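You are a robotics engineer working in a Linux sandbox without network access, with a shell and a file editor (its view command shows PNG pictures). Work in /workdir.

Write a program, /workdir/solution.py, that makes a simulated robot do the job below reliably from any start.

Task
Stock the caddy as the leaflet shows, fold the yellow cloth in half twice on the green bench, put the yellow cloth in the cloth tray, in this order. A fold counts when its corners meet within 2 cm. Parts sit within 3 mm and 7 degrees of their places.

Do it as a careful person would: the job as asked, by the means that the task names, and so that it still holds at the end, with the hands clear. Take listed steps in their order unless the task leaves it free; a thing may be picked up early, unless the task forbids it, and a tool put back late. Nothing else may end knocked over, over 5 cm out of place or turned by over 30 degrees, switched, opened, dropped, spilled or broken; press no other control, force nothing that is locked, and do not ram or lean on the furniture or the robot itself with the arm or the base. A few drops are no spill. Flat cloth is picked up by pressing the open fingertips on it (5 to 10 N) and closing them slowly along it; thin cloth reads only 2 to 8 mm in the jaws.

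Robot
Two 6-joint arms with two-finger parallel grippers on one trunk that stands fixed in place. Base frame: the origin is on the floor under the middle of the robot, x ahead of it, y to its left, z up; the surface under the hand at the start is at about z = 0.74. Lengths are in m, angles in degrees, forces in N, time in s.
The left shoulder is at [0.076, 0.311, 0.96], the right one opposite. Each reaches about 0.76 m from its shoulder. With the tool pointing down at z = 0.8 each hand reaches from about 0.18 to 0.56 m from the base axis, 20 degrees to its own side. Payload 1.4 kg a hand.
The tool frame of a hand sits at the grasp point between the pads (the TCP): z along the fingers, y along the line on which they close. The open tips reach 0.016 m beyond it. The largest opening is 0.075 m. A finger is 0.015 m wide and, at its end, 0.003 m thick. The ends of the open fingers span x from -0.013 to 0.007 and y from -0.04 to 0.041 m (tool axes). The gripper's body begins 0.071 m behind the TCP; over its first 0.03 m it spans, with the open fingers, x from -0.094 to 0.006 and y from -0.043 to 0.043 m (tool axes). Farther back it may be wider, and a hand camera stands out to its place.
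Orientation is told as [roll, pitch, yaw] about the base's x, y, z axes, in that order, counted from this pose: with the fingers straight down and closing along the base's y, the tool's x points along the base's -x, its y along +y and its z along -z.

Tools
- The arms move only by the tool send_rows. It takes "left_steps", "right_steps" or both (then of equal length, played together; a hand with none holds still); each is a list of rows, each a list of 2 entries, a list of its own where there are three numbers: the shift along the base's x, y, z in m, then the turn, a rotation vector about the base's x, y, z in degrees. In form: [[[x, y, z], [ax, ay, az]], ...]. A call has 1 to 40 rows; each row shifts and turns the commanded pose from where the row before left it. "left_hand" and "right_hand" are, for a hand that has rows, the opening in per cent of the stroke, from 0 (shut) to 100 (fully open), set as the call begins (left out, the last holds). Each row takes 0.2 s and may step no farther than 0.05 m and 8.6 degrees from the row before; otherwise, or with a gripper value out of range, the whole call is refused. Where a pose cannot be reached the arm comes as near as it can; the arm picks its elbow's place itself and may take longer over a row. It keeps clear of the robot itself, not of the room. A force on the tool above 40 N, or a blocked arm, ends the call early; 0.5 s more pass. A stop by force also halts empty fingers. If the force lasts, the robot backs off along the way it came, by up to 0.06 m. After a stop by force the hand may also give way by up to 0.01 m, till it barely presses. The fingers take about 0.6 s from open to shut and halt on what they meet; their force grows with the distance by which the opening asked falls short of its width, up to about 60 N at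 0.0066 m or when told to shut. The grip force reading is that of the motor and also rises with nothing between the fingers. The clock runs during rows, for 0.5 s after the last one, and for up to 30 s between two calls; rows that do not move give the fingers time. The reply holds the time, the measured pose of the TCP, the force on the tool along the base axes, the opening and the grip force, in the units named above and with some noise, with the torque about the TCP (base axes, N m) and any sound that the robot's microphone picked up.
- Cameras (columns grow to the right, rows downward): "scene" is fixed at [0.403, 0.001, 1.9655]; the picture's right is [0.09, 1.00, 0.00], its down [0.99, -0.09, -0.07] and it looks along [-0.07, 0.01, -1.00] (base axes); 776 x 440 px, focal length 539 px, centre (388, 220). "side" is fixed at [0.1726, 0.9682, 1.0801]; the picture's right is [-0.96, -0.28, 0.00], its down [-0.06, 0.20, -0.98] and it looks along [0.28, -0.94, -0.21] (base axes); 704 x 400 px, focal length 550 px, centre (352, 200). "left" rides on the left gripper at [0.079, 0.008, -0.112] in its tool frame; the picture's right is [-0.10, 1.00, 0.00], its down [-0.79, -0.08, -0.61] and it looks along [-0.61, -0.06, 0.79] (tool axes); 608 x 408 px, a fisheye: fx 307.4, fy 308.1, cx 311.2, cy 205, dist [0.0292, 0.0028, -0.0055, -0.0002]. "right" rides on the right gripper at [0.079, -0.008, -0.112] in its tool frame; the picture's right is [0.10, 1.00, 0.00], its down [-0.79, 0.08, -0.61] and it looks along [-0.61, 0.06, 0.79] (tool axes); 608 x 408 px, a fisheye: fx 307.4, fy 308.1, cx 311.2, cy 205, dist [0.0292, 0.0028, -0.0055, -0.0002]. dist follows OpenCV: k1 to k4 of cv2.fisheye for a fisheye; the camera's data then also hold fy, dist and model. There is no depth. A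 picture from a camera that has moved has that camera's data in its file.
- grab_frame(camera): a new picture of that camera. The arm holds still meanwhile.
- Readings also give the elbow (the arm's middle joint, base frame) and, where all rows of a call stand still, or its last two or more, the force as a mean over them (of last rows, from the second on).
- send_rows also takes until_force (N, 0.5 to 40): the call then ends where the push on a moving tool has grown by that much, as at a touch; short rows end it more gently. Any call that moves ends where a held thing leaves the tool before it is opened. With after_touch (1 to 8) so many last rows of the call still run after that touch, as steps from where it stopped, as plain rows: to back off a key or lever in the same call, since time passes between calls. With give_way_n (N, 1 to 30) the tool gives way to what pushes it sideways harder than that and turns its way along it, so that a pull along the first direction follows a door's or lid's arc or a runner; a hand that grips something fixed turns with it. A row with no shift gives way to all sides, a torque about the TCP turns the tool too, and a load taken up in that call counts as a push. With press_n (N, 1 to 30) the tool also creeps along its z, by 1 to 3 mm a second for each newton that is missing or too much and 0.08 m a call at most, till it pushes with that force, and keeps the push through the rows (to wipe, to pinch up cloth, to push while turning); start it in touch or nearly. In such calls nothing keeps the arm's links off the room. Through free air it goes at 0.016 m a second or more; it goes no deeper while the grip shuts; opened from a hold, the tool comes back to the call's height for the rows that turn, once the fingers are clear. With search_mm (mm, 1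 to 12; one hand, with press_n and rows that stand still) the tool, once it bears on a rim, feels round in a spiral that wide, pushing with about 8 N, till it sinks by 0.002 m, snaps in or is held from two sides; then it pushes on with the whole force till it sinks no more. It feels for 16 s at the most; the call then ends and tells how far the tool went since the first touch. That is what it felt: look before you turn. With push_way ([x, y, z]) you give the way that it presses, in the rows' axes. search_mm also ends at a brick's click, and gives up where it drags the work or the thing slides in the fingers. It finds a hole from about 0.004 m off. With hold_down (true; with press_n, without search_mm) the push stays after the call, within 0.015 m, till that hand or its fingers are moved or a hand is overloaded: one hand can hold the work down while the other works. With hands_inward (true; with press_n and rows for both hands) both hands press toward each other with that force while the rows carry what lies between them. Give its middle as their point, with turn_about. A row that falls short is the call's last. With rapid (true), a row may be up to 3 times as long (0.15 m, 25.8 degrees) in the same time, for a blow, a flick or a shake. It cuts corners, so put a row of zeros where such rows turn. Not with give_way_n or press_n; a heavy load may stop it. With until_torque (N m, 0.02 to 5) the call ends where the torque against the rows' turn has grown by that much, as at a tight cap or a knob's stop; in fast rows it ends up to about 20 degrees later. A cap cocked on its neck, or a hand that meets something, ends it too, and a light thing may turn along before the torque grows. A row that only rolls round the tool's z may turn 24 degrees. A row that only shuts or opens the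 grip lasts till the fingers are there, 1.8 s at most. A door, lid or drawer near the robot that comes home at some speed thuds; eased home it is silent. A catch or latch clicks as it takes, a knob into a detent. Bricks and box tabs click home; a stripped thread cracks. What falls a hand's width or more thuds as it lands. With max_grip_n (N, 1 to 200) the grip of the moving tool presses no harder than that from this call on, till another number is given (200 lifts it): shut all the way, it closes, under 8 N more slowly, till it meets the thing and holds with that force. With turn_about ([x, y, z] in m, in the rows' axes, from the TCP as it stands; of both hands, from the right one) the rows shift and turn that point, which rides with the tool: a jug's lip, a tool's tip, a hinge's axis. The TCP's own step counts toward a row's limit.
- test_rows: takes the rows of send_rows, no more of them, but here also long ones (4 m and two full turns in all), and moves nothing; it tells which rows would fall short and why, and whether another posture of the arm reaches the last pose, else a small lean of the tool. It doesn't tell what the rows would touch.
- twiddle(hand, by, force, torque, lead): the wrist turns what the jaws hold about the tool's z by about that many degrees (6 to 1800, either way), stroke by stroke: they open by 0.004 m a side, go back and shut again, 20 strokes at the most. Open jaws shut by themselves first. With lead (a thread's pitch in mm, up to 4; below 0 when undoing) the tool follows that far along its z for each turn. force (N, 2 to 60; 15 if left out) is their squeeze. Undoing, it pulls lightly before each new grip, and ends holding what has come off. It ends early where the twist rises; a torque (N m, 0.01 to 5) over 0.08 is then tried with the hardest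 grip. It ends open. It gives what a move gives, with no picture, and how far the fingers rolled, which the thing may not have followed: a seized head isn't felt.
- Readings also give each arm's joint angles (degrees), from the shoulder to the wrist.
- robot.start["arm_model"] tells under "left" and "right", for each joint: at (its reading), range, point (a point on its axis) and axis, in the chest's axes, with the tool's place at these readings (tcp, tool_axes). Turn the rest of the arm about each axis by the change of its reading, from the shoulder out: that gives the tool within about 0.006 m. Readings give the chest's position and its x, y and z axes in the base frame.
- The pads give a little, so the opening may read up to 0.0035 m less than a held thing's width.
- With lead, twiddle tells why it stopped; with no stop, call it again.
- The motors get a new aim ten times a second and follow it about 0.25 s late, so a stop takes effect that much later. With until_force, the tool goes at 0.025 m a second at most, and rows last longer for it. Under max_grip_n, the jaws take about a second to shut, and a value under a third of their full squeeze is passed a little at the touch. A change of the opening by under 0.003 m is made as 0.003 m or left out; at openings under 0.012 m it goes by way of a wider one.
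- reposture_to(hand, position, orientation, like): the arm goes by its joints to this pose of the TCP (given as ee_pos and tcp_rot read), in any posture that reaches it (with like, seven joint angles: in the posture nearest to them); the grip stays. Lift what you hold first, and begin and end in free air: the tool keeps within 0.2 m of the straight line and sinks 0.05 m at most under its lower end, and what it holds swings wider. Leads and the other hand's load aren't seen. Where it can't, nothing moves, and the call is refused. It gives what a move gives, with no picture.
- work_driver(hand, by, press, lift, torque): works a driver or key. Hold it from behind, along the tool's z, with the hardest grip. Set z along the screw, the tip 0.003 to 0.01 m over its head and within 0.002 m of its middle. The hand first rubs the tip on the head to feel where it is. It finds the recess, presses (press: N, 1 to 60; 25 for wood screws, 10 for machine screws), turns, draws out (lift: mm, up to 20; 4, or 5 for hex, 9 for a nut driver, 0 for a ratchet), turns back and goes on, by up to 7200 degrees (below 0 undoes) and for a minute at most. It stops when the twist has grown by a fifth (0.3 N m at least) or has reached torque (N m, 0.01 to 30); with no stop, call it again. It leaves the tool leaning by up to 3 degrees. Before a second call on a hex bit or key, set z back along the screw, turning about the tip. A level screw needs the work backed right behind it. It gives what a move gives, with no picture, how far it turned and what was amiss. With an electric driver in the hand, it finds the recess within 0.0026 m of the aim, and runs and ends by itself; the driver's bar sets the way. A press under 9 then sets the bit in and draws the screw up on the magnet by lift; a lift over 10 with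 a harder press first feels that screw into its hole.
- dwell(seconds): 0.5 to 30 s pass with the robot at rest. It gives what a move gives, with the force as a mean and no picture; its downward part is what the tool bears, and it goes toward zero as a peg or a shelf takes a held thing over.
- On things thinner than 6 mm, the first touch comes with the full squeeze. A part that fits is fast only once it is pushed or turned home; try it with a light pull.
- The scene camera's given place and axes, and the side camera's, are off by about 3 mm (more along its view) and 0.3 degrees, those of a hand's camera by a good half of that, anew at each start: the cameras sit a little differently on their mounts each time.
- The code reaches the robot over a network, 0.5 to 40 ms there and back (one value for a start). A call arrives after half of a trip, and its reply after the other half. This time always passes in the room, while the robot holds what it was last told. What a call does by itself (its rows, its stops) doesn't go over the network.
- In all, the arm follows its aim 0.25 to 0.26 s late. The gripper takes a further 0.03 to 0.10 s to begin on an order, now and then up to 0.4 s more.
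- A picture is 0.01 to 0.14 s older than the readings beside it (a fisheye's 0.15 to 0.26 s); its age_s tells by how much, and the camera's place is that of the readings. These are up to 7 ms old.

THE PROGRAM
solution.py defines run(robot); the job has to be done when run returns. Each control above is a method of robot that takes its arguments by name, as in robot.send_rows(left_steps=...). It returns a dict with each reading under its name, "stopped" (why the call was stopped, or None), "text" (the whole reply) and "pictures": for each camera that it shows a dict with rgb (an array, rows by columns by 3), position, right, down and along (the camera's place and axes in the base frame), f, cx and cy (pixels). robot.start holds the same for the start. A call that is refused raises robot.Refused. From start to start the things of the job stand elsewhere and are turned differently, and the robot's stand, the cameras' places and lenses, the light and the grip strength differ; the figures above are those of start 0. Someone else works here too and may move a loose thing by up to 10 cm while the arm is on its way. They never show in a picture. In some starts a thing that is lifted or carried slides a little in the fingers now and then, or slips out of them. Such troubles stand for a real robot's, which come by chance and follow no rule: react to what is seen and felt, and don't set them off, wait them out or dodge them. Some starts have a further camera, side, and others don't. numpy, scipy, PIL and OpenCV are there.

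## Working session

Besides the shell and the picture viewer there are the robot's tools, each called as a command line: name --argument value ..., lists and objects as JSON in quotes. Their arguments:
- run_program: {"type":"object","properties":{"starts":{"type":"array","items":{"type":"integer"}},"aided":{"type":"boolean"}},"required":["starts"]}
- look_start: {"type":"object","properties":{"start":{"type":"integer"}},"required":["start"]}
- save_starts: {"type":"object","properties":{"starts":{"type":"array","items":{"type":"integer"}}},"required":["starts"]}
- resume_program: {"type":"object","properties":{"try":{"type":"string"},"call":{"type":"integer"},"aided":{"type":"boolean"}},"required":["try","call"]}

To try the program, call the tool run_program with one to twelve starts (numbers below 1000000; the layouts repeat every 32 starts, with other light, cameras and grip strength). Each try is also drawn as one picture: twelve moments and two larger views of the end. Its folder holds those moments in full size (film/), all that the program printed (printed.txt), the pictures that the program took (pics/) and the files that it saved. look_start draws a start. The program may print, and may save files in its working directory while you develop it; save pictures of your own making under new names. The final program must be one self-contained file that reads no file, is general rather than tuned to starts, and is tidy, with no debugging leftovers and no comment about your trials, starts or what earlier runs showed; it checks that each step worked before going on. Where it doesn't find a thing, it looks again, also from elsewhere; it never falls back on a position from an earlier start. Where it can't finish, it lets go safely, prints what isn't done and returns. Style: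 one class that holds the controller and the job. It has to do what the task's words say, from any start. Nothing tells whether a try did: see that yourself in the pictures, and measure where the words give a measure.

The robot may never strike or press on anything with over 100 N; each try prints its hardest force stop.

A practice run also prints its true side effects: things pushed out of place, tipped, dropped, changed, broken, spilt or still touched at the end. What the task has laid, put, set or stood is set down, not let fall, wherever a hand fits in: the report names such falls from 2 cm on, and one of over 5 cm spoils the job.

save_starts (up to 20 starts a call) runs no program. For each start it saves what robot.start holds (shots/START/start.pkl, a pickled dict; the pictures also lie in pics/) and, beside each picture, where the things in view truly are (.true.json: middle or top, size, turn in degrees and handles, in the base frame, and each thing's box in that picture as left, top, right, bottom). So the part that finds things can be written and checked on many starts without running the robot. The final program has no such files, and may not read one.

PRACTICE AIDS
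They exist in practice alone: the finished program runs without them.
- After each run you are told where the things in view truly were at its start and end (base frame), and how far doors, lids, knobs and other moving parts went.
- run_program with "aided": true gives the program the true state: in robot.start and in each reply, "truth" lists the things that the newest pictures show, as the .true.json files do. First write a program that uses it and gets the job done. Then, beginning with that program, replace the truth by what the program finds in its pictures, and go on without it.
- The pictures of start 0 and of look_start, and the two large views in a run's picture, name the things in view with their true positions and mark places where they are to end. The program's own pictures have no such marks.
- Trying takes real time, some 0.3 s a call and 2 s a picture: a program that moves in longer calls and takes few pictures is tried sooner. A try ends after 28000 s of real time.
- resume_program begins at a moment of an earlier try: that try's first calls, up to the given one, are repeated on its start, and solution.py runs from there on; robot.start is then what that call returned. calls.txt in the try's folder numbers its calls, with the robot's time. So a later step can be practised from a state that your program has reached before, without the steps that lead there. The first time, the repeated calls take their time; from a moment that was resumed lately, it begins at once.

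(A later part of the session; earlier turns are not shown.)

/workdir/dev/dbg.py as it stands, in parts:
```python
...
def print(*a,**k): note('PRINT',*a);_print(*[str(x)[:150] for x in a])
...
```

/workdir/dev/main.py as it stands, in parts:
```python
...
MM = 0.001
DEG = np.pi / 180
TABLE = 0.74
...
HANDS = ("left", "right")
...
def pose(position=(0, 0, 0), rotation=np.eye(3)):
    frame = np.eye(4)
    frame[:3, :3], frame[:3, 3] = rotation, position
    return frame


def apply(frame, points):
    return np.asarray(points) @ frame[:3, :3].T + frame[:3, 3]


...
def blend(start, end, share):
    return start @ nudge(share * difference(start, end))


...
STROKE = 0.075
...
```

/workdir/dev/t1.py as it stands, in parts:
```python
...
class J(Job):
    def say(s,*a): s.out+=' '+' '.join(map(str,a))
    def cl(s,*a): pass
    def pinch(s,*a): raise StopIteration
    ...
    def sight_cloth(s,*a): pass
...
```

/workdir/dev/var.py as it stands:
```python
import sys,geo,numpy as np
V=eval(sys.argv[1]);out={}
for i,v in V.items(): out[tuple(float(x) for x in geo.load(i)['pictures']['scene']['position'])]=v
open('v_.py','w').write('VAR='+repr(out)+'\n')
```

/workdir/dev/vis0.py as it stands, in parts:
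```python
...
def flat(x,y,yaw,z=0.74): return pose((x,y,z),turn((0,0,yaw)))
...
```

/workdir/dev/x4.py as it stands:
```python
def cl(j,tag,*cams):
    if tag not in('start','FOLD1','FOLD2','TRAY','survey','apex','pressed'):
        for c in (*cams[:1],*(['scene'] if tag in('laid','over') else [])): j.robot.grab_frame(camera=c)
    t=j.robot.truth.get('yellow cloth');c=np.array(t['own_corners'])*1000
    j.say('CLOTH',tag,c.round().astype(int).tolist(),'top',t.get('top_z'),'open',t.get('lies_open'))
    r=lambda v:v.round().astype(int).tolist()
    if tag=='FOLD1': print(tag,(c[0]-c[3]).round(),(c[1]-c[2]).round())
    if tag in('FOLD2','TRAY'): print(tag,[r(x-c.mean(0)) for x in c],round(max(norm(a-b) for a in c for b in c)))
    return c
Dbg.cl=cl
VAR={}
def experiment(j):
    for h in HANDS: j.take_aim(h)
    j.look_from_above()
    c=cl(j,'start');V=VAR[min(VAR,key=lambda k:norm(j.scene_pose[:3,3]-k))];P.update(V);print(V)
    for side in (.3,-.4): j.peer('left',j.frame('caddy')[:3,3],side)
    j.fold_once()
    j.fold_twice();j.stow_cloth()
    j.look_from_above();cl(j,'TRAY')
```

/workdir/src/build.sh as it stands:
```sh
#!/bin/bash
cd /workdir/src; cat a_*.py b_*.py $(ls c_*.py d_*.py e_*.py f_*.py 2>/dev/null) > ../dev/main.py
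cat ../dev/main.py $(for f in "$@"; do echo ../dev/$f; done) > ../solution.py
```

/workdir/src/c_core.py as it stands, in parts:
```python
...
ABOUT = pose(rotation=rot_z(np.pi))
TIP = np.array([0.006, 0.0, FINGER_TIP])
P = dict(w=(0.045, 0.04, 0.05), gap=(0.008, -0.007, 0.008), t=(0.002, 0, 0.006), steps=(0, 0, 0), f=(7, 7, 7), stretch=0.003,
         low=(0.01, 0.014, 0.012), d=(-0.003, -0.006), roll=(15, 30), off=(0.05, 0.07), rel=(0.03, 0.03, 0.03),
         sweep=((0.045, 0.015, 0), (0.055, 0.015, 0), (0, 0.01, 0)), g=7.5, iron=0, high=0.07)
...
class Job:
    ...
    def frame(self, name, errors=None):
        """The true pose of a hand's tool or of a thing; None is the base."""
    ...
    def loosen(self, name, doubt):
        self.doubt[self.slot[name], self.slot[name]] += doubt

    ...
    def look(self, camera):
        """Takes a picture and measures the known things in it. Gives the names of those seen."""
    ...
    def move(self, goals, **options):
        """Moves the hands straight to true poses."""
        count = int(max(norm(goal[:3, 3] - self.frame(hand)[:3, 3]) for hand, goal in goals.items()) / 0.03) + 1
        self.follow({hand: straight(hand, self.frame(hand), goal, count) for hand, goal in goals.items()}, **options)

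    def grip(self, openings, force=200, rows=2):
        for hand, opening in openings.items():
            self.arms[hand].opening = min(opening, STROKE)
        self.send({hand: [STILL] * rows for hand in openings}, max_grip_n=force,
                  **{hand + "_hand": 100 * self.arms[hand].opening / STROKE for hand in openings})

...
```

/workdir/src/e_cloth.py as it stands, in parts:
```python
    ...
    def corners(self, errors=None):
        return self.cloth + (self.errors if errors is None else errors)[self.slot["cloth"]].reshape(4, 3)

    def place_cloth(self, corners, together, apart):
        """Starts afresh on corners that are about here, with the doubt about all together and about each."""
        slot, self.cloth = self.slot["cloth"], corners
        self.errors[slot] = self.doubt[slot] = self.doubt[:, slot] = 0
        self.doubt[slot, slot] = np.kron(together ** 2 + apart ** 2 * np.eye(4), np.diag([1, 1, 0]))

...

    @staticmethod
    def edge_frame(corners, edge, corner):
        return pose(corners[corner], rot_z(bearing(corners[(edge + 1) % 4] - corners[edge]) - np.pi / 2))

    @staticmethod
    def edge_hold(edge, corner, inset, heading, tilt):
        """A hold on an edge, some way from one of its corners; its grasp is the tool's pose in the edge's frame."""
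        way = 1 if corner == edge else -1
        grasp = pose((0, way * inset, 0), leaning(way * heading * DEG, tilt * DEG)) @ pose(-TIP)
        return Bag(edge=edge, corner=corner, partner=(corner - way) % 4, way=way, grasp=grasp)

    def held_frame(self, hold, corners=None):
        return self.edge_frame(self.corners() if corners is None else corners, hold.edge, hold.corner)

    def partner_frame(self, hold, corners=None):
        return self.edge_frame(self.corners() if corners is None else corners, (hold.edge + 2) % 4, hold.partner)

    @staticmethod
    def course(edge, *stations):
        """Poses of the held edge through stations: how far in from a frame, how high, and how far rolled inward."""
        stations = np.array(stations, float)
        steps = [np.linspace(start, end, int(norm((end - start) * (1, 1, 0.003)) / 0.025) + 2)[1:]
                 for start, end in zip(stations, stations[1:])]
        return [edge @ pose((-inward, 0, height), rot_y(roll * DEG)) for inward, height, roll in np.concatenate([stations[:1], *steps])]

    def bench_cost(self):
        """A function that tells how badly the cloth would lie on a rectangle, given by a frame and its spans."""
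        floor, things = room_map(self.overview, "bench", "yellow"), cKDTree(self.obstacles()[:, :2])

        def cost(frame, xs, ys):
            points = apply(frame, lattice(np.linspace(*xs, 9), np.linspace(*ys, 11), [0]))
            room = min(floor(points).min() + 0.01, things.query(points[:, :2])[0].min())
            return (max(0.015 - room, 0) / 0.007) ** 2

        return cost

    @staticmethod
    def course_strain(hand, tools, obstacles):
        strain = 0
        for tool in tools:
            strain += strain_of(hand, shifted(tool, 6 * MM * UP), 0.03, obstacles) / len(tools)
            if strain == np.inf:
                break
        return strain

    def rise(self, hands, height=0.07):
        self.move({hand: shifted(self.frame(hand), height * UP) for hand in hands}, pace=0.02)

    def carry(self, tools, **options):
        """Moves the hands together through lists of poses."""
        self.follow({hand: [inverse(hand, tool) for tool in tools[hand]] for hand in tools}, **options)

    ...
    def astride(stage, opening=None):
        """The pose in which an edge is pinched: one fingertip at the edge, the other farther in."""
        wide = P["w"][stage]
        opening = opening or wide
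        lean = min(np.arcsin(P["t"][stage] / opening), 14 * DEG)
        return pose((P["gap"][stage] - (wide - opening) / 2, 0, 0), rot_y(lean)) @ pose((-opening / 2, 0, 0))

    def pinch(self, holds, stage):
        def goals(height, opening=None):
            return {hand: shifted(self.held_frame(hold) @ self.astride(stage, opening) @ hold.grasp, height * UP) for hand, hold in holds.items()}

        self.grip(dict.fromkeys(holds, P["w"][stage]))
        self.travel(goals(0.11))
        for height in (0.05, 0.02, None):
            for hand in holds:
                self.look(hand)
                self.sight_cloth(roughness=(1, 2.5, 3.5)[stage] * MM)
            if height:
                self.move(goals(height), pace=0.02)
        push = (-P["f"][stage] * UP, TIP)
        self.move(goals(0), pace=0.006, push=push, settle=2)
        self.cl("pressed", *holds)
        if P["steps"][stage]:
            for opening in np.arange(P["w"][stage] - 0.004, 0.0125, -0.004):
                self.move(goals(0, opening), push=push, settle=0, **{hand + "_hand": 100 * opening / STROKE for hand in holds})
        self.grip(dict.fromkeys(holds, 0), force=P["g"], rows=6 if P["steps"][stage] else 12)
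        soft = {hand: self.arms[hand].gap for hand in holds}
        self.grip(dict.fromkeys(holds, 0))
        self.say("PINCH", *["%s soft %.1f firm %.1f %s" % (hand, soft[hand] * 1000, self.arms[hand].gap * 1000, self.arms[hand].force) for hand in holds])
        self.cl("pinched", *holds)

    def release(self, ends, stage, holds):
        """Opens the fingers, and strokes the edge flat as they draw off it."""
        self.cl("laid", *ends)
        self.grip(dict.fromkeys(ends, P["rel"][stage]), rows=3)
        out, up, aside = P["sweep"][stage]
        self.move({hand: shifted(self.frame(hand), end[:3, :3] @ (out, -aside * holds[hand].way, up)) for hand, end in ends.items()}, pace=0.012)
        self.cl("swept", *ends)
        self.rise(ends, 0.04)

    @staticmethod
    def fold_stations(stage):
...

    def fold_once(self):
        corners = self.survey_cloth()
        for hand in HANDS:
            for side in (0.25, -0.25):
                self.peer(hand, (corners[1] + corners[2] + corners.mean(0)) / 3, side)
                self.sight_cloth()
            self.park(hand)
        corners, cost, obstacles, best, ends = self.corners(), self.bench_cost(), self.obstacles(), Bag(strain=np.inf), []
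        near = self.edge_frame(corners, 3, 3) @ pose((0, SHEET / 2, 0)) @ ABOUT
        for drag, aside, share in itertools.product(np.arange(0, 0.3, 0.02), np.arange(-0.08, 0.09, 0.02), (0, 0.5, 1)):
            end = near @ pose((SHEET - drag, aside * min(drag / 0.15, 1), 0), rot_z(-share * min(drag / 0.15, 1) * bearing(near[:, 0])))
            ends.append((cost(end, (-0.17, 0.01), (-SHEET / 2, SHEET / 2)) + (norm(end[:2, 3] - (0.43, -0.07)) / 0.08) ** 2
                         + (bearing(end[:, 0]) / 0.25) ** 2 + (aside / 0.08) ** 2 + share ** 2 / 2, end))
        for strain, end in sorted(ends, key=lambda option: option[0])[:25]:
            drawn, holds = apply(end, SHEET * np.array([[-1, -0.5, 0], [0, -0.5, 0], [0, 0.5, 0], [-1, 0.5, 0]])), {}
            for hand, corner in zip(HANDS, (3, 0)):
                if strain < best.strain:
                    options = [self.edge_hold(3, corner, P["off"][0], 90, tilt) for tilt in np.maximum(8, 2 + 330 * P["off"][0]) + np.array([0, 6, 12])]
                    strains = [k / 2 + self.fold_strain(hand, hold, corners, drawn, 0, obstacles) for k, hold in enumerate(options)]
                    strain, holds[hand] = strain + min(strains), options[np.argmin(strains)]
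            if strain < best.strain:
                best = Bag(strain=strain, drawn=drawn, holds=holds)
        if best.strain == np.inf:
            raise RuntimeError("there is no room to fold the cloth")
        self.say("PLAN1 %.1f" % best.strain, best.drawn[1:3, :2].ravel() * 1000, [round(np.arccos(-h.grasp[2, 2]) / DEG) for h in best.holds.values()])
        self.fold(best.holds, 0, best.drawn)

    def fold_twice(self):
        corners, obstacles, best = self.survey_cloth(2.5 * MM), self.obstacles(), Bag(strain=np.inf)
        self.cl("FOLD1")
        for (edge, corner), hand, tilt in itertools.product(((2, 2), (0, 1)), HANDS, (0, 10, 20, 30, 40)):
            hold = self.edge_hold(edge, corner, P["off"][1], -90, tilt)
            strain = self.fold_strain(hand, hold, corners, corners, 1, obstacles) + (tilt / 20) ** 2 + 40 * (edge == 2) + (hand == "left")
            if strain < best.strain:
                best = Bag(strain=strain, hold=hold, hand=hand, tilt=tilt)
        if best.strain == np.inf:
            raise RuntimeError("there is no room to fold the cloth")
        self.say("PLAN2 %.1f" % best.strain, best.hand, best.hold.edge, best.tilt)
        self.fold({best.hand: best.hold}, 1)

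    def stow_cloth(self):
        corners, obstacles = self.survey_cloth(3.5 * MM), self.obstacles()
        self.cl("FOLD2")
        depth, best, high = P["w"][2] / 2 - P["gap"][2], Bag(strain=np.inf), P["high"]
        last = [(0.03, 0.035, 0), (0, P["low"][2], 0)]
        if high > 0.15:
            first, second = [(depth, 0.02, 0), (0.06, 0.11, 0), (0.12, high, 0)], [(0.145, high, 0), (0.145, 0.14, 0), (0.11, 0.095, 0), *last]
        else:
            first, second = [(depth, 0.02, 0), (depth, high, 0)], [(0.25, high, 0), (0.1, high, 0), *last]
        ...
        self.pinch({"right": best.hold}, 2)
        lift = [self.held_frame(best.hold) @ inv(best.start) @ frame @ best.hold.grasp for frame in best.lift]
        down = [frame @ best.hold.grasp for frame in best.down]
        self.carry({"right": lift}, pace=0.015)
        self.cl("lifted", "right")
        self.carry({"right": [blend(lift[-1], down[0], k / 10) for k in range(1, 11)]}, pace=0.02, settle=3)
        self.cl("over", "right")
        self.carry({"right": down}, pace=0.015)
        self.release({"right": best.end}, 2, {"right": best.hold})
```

View /workdir/v/a.png

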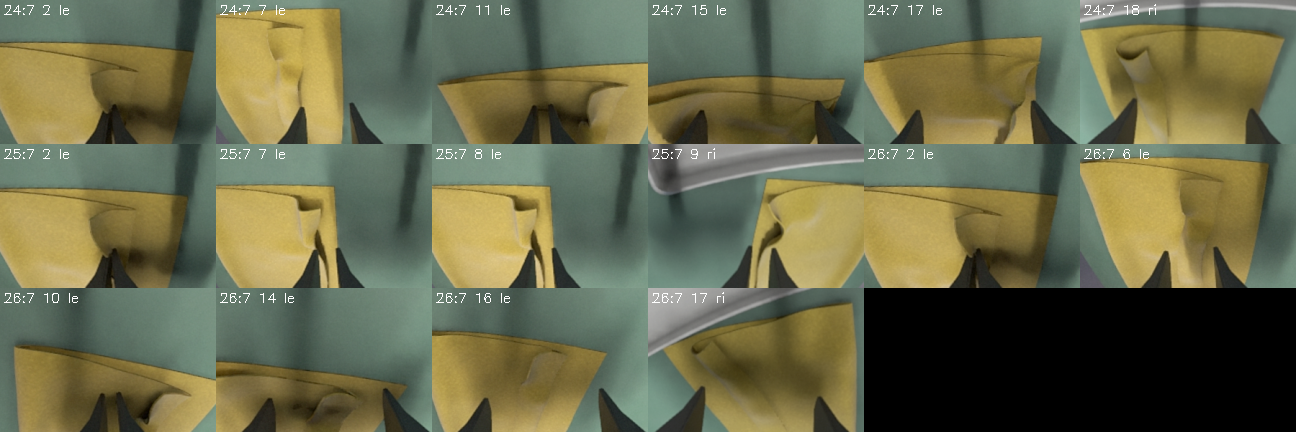

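```bash
cd /workdir/src; cp e_cloth.py ../dev/e_cloth_23.txt; python - <<'E'
import re
s=open('e_cloth.py').read()
s=s.replace('''        return Bag(edge=edge, corner=corner, partner=(corner - way) % 4, way=way, grasp=grasp)
''','''        return Bag(edge=edge, corner=corner, partner=(corner - way) % 4, way=way, grasp=grasp, laying=grasp, roll=P["roll"][0])
''')
s=s.replace('''        self.cl("pressed", *holds)
        if P["steps"][stage]:
            for opening in np.arange(P["w"][stage] - 0.004, 0.0125, -0.004):
                self.move(goals(0, opening), push=push, settle=0, **{hand + "_hand": 100 * opening / STROKE for hand in holds})
        self.grip(dict.fromkeys(holds, 0), force=P["g"], rows=6 if P["steps"][stage] else 12)
''','''        self.say("TOUCH", *[(apply(self.frame(hand), [TIP + (0, side * P["w"][stage] / 2, 0) for side in (-1, 1)])[:, 2] - TABLE) * 1000 for hand in holds])
        self.grip(dict.fromkeys(holds, 0), force=P["g"][stage], rows=12 if P["g"][stage] < 8 else 6)
''')
s=s.replace("(out, -aside * holds[hand].way, up)","(out, aside * holds[hand].way, up)")
s=s.replace('''        self.cl("swept", *ends)
        self.rise(ends, 0.04)
''','''        self.rise(ends, 0.04)
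        self.cl("swept", *ends)
''')
a=s.index('    @staticmethod\n    def fold_stations');b=s.index('    def fold_once')
s=s[:a]+'''    @staticmethod
    def fold_stations(stage, roll):
        depth, low = P["w"][stage] - P["gap"][stage] + P["d"][stage], P["low"][stage]
        return [[(0.175, 0.145, 0), (0.165, 0.115, 0.2 * roll), (0.13, 0.1, 0.5 * roll)][stage:],
                [(0.13, 0.1, 0.5 * roll), (depth + 0.045, 0.055, 0.8 * roll)],
                [(depth + 0.045, 0.055, 0.8 * roll), (depth + 0.012, low + 0.012, roll), (depth, low, roll), (depth - P["sweep"][stage][0], low, roll)]]

    def fold_strain(self, hand, hold, corners, drawn, stage, obstacles):
        stations = self.fold_stations(stage, hold.roll)
        tools = [self.course(self.partner_frame(hold, drawn), station)[0] @ ABOUT @ hold.laying for station in (stations[2][-1], stations[0][0])]
        return self.course_strain(hand, [self.held_frame(hold, corners) @ self.astride(stage) @ hold.grasp, *tools], obstacles)

    def fold(self, holds, stage, drawn=None):
        """Turns an edge over onto the opposite one, which is first drawn along to where the corners drawn lie."""
        def way(hold, leg, corners=None):
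            stations = self.fold_stations(stage, hold.roll)[leg][:3]
            stretch = pose((0, -hold.way * P["stretch"][stage][leg == 2], 0))
            return [frame @ ABOUT @ stretch @ hold.laying for frame in self.course(self.partner_frame(hold, corners), *stations)]

        self.pinch(holds, stage)
        tools = {}
        for hand, hold in holds.items():
            lift = self.course(self.held_frame(hold), (P["w"][stage] / 2 - P["gap"][stage] + 0.005, 0.018, 0), (0.045, 0.06, 0))
            lift, top = [frame @ hold.grasp for frame in lift], way(hold, 0, drawn)
            tools[hand] = lift + [blend(lift[-1], top[0], k / 8) for k in range(1, 8)] + top
        self.carry(tools, pace=0.015)
        self.cl("lifted", *holds)
        self.place_cloth(self.corners() if drawn is None else drawn, 0.02, 0.008)
        for leg in (1, 2):
            for hand, hold in holds.items():
                self.look(hand)
                self.sight_cloth([(hold.edge + 2) % 4, (hold.edge + 3) % 4], (1, 2.5)[stage] * MM)
            self.cl("apex")
            self.carry({hand: way(hold, leg)[1:] for hand, hold in holds.items()}, pace=0.015)
            self.loosen("cloth", np.diag([3 * MM, 3 * MM, 0] * 4) ** 2)
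        self.release({hand: self.partner_frame(hold) for hand, hold in holds.items()}, stage, holds)

'''+s[b:]
a=s.index('        for (edge, corner), hand, tilt in');b=s.index('    def stow_cloth')
s=s[:a]+'''        for (edge, corner), hand, first, last, roll in itertools.product(((2, 2), (0, 1)), HANDS, (0, 10, 20), (0, 10, 20, 30, 40), (20, 10, 0, -10, -20)):
            hold = self.edge_hold(edge, corner, P["off"][1], -90, first)
            hold.laying, hold.roll = self.edge_hold(edge, corner, P["off"][1], -90, last).grasp, roll
            strain = (first / 15) ** 2 + ((last - first) / 15) ** 2 + ((roll - P["roll"][1]) / 20) ** 2 + 40 * (edge == 2) + (hand == "left")
            if strain < best.strain:
                strain += self.fold_strain(hand, hold, corners, corners, 1, obstacles)
            if strain < best.strain:
                best = Bag(strain=strain, hold=hold, hand=hand, tilt=(first, last, roll))
        if best.strain == np.inf:
            raise RuntimeError("there is no room to fold the cloth")
        self.say("PLAN2 %.1f" % best.strain, best.hand, best.hold.edge, best.tilt)
        self.fold({best.hand: best.hold}, 1)

'''+s[b:]
open('e_cloth.py','w').write(s)
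s=open('c_core.py').read()
a=s.index('P = dict(');b=s.index('STILL =')
s=s[:a]+'''P = dict(w=(0.045, 0.045, 0.05), gap=(0.008, 0.008, 0.008), t=(0.002, 0.003, 0.006), f=(7, 12, 10), g=(7.5, 25, 25), stretch=((0.003, 0.01), (0, 0)),
         low=(0.01, 0.015, 0.012), d=(-0.003, -0.003), roll=(15, 20), off=(0.05, 0.07), rel=(0.012, 0.016, 0.03),
         sweep=((0.045, -0.002, 0.015), (0.045, -0.002, 0.01), (0, 0.01, 0)), high=0.07)
'''+s[b:]
open('c_core.py','w').write(s)
E
./build.sh; cd ../dev; time python t1.py
```

```text
0 edge 185 PLAN1 2.0 [ 411. -239.  396.   56.] [18, 18] PLAN2 1.0 right 0 (10, 10, 10) PLAN3 2.0 (2, 10) PLAN3 2.8 (2, 20)
1 edge 235 PLAN1 2.5 [ 426. -154.  432.  142.] [18, 18] PLAN2 3.1 right 0 (10, 10, -10) PLAN3 0.8 (2, 10) PLAN3 4.5 (2, 40)
2 edge 235 PLAN1 3.2 [ 410. -112.  415.  184.] [18, 18] PLAN2 1.8 left 0 (10, 10, 20) PLAN3 1.1 (2, 0) NOSTOW
3 edge 285 PLAN1 3.6 [ 457. -137.  462.  159.] [18, 18] PLAN2 3.5 left 0 (20, 20, 20) PLAN3 0.9 (2, 10) NOSTOW
4 edge 185 PLAN1 2.0 [ 417. -184.  379.  109.] [18, 18] PLAN2 1.5 right 0 (0, 0, 0) PLAN3 0.6 (2, 10) PLAN3 1.6 (2, 20)
5 edge 285 there is no room to fold the cloth
6 edge 235 PLAN1 2.6 [ 416. -258.  416.   38.] [18, 18] PLAN2 1.0 right 0 (0, 10, 10) PLAN3 1.0 (2, 0) PLAN3 2.0 (2, 20)
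7 edge 235 PLAN1 2.0 [ 426. -168.  414.  128.] [18, 18] PLAN2 2.2 right 0 (10, 20, 0) PLAN3 0.4 (2, 0) PLAN3 2.8 (2, 30)
8 edge 185 PLAN1 1.8 [ 403. -243.  404.   53.] [18, 18] PLAN2 1.1 right 0 (0, 10, 10) PLAN3 0.5 (2, 0) PLAN3 1.7 (2, 20)
9 edge 235 PLAN1 2.4 [ 428. -147.  429.  149.] [18, 18] PLAN2 3.4 right 0 (10, 10, -10) PLAN3 0.5 (2, 0) PLAN3 4.6 (2, 40)
10 edge 335 there is no room to fold the cloth
11 edge 185 PLAN1 1.6 [ 381. -225.  409.   70.] [18, 18] PLAN2 1.5 right 0 (0, 0, 0) PLAN3 0.5 (2, 0) PLAN3 1.9 (2, 20)
12 edge 235 PLAN1 1.9 [ 407. -181.  427.  114.] [18, 18] PLAN2 2.3 right 0 (10, 20, 0) PLAN3 0.4 (2, 0) PLAN3 3.0 (2, 30)
13 edge 185 PLAN1 1.9 [ 410. -251.  409.   45.] [18, 18] PLAN2 1.0 right 0 (0, 10, 10) PLAN3 0.5 (2, 0) PLAN3 1.6 (2, 20)
14 edge 235 PLAN1 1.4 [ 412. -223.  413.   73.] [18, 18] PLAN2 1.4 right 0 (0, 0, 0) PLAN3 0.6 (2, 10) PLAN3 1.6 (2, 20)
15 edge 235 PLAN1 2.0 [ 415. -215.  436.   80.] [18, 18] PLAN2 1.8 right 0 (10, 20, 10) PLAN3 6.3 (2, 40) PLAN3 6.4 (2, 40)
16 edge 235 PLAN1 2.4 [ 428. -256.  410.   39.] [18, 18] PLAN2 1.0 right 0 (10, 10, 10) NOSTOW NOSTOW
17 edge 235 PLAN1 2.4 [ 421. -253.  412.   43.] [18, 18] PLAN2 1.1 right 0 (10, 10, 10) PLAN3 0.3 (2, 0) PLAN3 1.4 (2, 20)
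18 edge 235 PLAN1 1.7 [ 429. -180.  416.  115.] [18, 18] PLAN2 1.8 right 0 (10, 10, 0) PLAN3 0.5 (2, 0) PLAN3 2.8 (2, 30)
19 edge 335 there is no room to fold the cloth
20 edge 285 PLAN1 2.6 [ 465. -206.  460.   90.] [24, 18] PLAN2 2.2 right 0 (10, 20, 0) PLAN3 2.5 (2, 20) PLAN3 3.9 (2, 30)
21 edge 335 there is no room to fold the cloth
22 edge 235 PLAN1 1.9 [ 412. -226.  412.   70.] [18, 18] PLAN2 1.4 right 0 (0, 10, 10) PLAN3 0.9 (2, 10) PLAN3 1.8 (2, 20)
23 edge 285 PLAN1 3.3 [ 460. -214.  460.   82.] [24, 18] PLAN2 1.8 right 0 (10, 10, 0) PLAN3 0.7 (2, 10) PLAN3 2.7 (2, 30)
24 edge 285 PLAN1 6.5 [ 464. -181.  471.  115.] [24, 18] PLAN2 3.8 right 0 (10, 10, -10) PLAN3 0.7 (2, 0) PLAN3 4.6 (2, 40)
25 edge 185 PLAN1 2.8 [ 394. -133.  422.  161.] [18, 18] PLAN2 2.0 left 0 (10, 10, 20) PLAN3 0.8 (2, 0) NOSTOW
26 edge 235 PLAN1 1.9 [ 446. -210.  422.   85.] [18, 18] PLAN2 1.4 right 0 (10, 20, 10) PLAN3 0.3 (2, 0) PLAN3 1.5 (2, 20)
27 edge 185 PLAN1 2.5 [ 378. -277.  379.   19.] [18, 18] PLAN2 0.6 right 0 (0, 0, 10) PLAN3 1.4 (2, 0) PLAN3 2.2 (2, 10)
28 edge 235 PLAN1 1.8 [ 408. -247.  409.   49.] [18, 18] PLAN2 1.1 right 0 (0, 10, 10) PLAN3 2.5 (2, 20) PLAN3 2.7 (2, 20)
29 edge 235 PLAN1 1.7 [ 446. -209.  421.   86.] [18, 18] PLAN2 1.4 right 0 (10, 20, 10) PLAN3 1.5 (2, 20) PLAN3 1.8 (2, 20)
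30 edge 235 PLAN1 1.8 [ 446. -205.  423.   90.] [18, 18] PLAN2 1.4 right 0 (10, 20, 10) PLAN3 2.7 (2, 30) PLAN3 2.8 (2, 30)
31 edge 185 PLAN1 4.0 [407. -90. 387. 205.] [18, 18] PLAN2 1.6 left 0 (0, 0, 20) PLAN3 1.1 (2, 0) NOSTOW
real	0m12.661s
user	0m12.592s
sys	0m0.255s
```

```bash
cd /workdir/src; python - <<'E'
s=open('e_cloth.py').read()
a=s.index('    def release(');b=s.index('    def fold_once')
s=s[:a]+'''    def fold_legs(self, hold, stage, corners=None):
        """The tool's poses over the top of a fold, down, onto the cloth, and along it to stroke the edge flat."""
        depth, low, roll = P["w"][stage] - P["gap"][stage] + P["d"][stage], P["low"][stage], hold.roll
        out, up, aside = P["sweep"][stage]
        stations = [(0.175, 0.145, 0), (0.165, 0.115, 0.2 * roll), (0.13, 0.1, 0.5 * roll), (depth + 0.045, 0.055, 0.8 * roll),
                    (depth + 0.012, low + 0.012, roll), (depth, low, roll), (depth - out, low + up, roll - P["unroll"])]
        slack, taut = P["stretch"][stage]
        legs = []
        for first, last, spread in ((stage, 2, (slack, slack)), (2, 3, (slack, slack)), (3, 5, (slack, taut)), (5, 6, (taut, taut + aside))):
            frames = self.course(self.partner_frame(hold, corners), *stations[first:last + 1])
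            legs.append([frame @ pose((0, hold.way * shift, 0)) @ ABOUT @ hold.laying
                         for frame, shift in zip(frames, np.linspace(*spread, len(frames)))])
        return legs

    def fold_strain(self, hand, hold, corners, drawn, stage, obstacles):
        legs = self.fold_legs(hold, stage, drawn)
        return self.course_strain(hand, [legs[3][0], legs[3][-1], self.held_frame(hold, corners) @ self.astride(stage) @ hold.grasp, legs[0][0]], obstacles)

    def fold(self, holds, stage, drawn=None):
        """Turns an edge over onto the opposite one, which is first drawn along to where the corners drawn lie."""
        self.pinch(holds, stage)
        tools = {}
        for hand, hold in holds.items():
            lift = self.course(self.held_frame(hold), (P["w"][stage] / 2 - P["gap"][stage] + 0.005, 0.018, 0), (0.045, 0.06, 0))
            lift, top = [frame @ hold.grasp for frame in lift], self.fold_legs(hold, stage, drawn)[0]
            tools[hand] = lift + [blend(lift[-1], top[0], k / 8) for k in range(1, 8)] + top
        self.carry(tools, pace=0.015)
        self.cl("lifted", *holds)
        self.place_cloth(self.corners() if drawn is None else drawn, 0.02, 0.008)
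        for leg in (1, 2):
            for hand, hold in holds.items():
                self.look(hand)
                self.sight_cloth([(hold.edge + 2) % 4, (hold.edge + 3) % 4], (1, 2.5)[stage] * MM)
            self.cl("apex")
            self.carry({hand: self.fold_legs(hold, stage)[leg][1:] for hand, hold in holds.items()}, pace=0.015)
            self.loosen("cloth", np.diag([3 * MM, 3 * MM, 0] * 4) ** 2)
        self.cl("laid", *holds)
        self.grip(dict.fromkeys(holds, P["rel"][stage]), rows=3)
        self.carry({hand: self.fold_legs(hold, stage)[3][1:] for hand, hold in holds.items()}, pace=0.012)
        self.rise(holds, 0.04)
        self.cl("swept", *holds)

'''+s[b:]
s=s.replace('''                    options = [self.edge_hold(3, corner, P["off"][0], 90, tilt) for tilt in np.maximum(8, 2 + 330 * P["off"][0]) + np.array([0, 6, 12])]
                    strains = [k / 2 + self.fold_strain(hand, hold, corners, drawn, 0, obstacles) for k, hold in enumerate(options)]
''','''                    options = [self.edge_hold(3, corner, P["off"][0], 90, 2 + 330 * P["off"][0] + more, roll=P["roll"][0] - less)
                               for less in (0, 10) for more in (0, 6, 12)]
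                    strains = [k / 2 + self.fold_strain(hand, hold, corners, drawn, 0, obstacles) for k, hold in enumerate(options)]
''')
s=s.replace("[round(np.arccos(-h.grasp[2, 2]) / DEG) for h in","[(round(np.arccos(-h.grasp[2, 2]) / DEG), h.roll) for h in")
s=s.replace("def edge_hold(edge, corner, inset, heading, tilt):","def edge_hold(edge, corner, inset, heading, tilt, roll=0):").replace('roll=P["roll"][0])\n\n    def held','roll=roll)\n\n    def held')
s=s.replace('''        self.release({"right": best.end}, 2, {"right": best.hold})''','''        self.cl("laid", "right")
        self.grip({"right": P["rel"][2]}, rows=3)
        self.rise(["right"], 0.05)''')
open('e_cloth.py','w').write(s)
s=open('c_core.py').read()
s=s.replace("high=0.07)","high=0.07, unroll=12)")
open('c_core.py','w').write(s)
E
./build.sh; cd ../dev; python t1.py | cut -c1-130 | awk 'NR==6||NR==11||NR==20||NR==22||NR==25||NR==2||NR==3'
cat > mk.py <<'E'
A=dict();B=dict(sweep=((.05,-.002,.025),(.05,-.004,.02),0),low=(.009,.015,.012));C=dict(stretch=((.003,.006),(0,0)),rel=(.008,.012,.03),off=(.06,.07))
h=dict(w=(.045,.055,.05),t=(.002,.0055,.006))
V={7:{**A,**h},39:B,29:C,61:A,3:{**B,**h},35:A,26:{**C,**h},58:B,10:A,42:{**C},19:{**A,**h},51:{**B,**h}}
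print(V)
E
python var.py "$(python mk.py)"; cd ../src; sed -i "s/P.update(V);print(V)/P.update(V);note('VAR',V)/" ../dev/x4.py; ./build.sh dbg.py x4.py v_.py
```

```text
1 edge 235 PLAN1 2.5 [ 426. -154.  432.  142.] [(18, 15), (18, 15)] PLAN2 1.9 right 0 (10, 10, 0) PLAN3 0.8 (2, 10) PLAN3 4.5 (2, 
2 edge 235 PLAN1 3.2 [ 410. -112.  415.  184.] [(18, 15), (18, 15)] PLAN2 1.8 left 0 (10, 10, 20) PLAN3 1.1 (2, 0) NOSTOW
5 edge 285 PLAN1 2.8 [ 472. -248.  472.   48.] [(18, 15), (18, 15)] PLAN2 1.0 right 0 (10, 10, 10) PLAN3 4.8 (2, 40) PLAN3 4.9 (2,
10 edge 335 PLAN1 4.2 [ 509. -188.  514.  108.] [(24, 15), (18, 15)] PLAN2 2.2 right 0 (10, 20, 0) PLAN3 1.4 (2, 20) PLAN3 4.4 (2,
19 edge 335 PLAN1 4.5 [ 506. -155.  506.  141.] [(18, 15), (18, 15)] PLAN2 3.5 right 0 (10, 20, -10) PLAN3 2.8 (2, 30) NOSTOW
21 edge 335 PLAN1 4.4 [ 505. -168.  505.  128.] [(18, 15), (18, 15)] PLAN2 2.4 right 0 (10, 20, 0) PLAN3 4.9 (2, 40) PLAN3 4.9 (2,
24 edge 285 PLAN1 2.5 [ 465. -161.  472.  135.] [(18, 15), (18, 15)] PLAN2 2.3 right 0 (10, 20, 0) PLAN3 0.8 (2, 10) PLAN3 4.7 (2,
```

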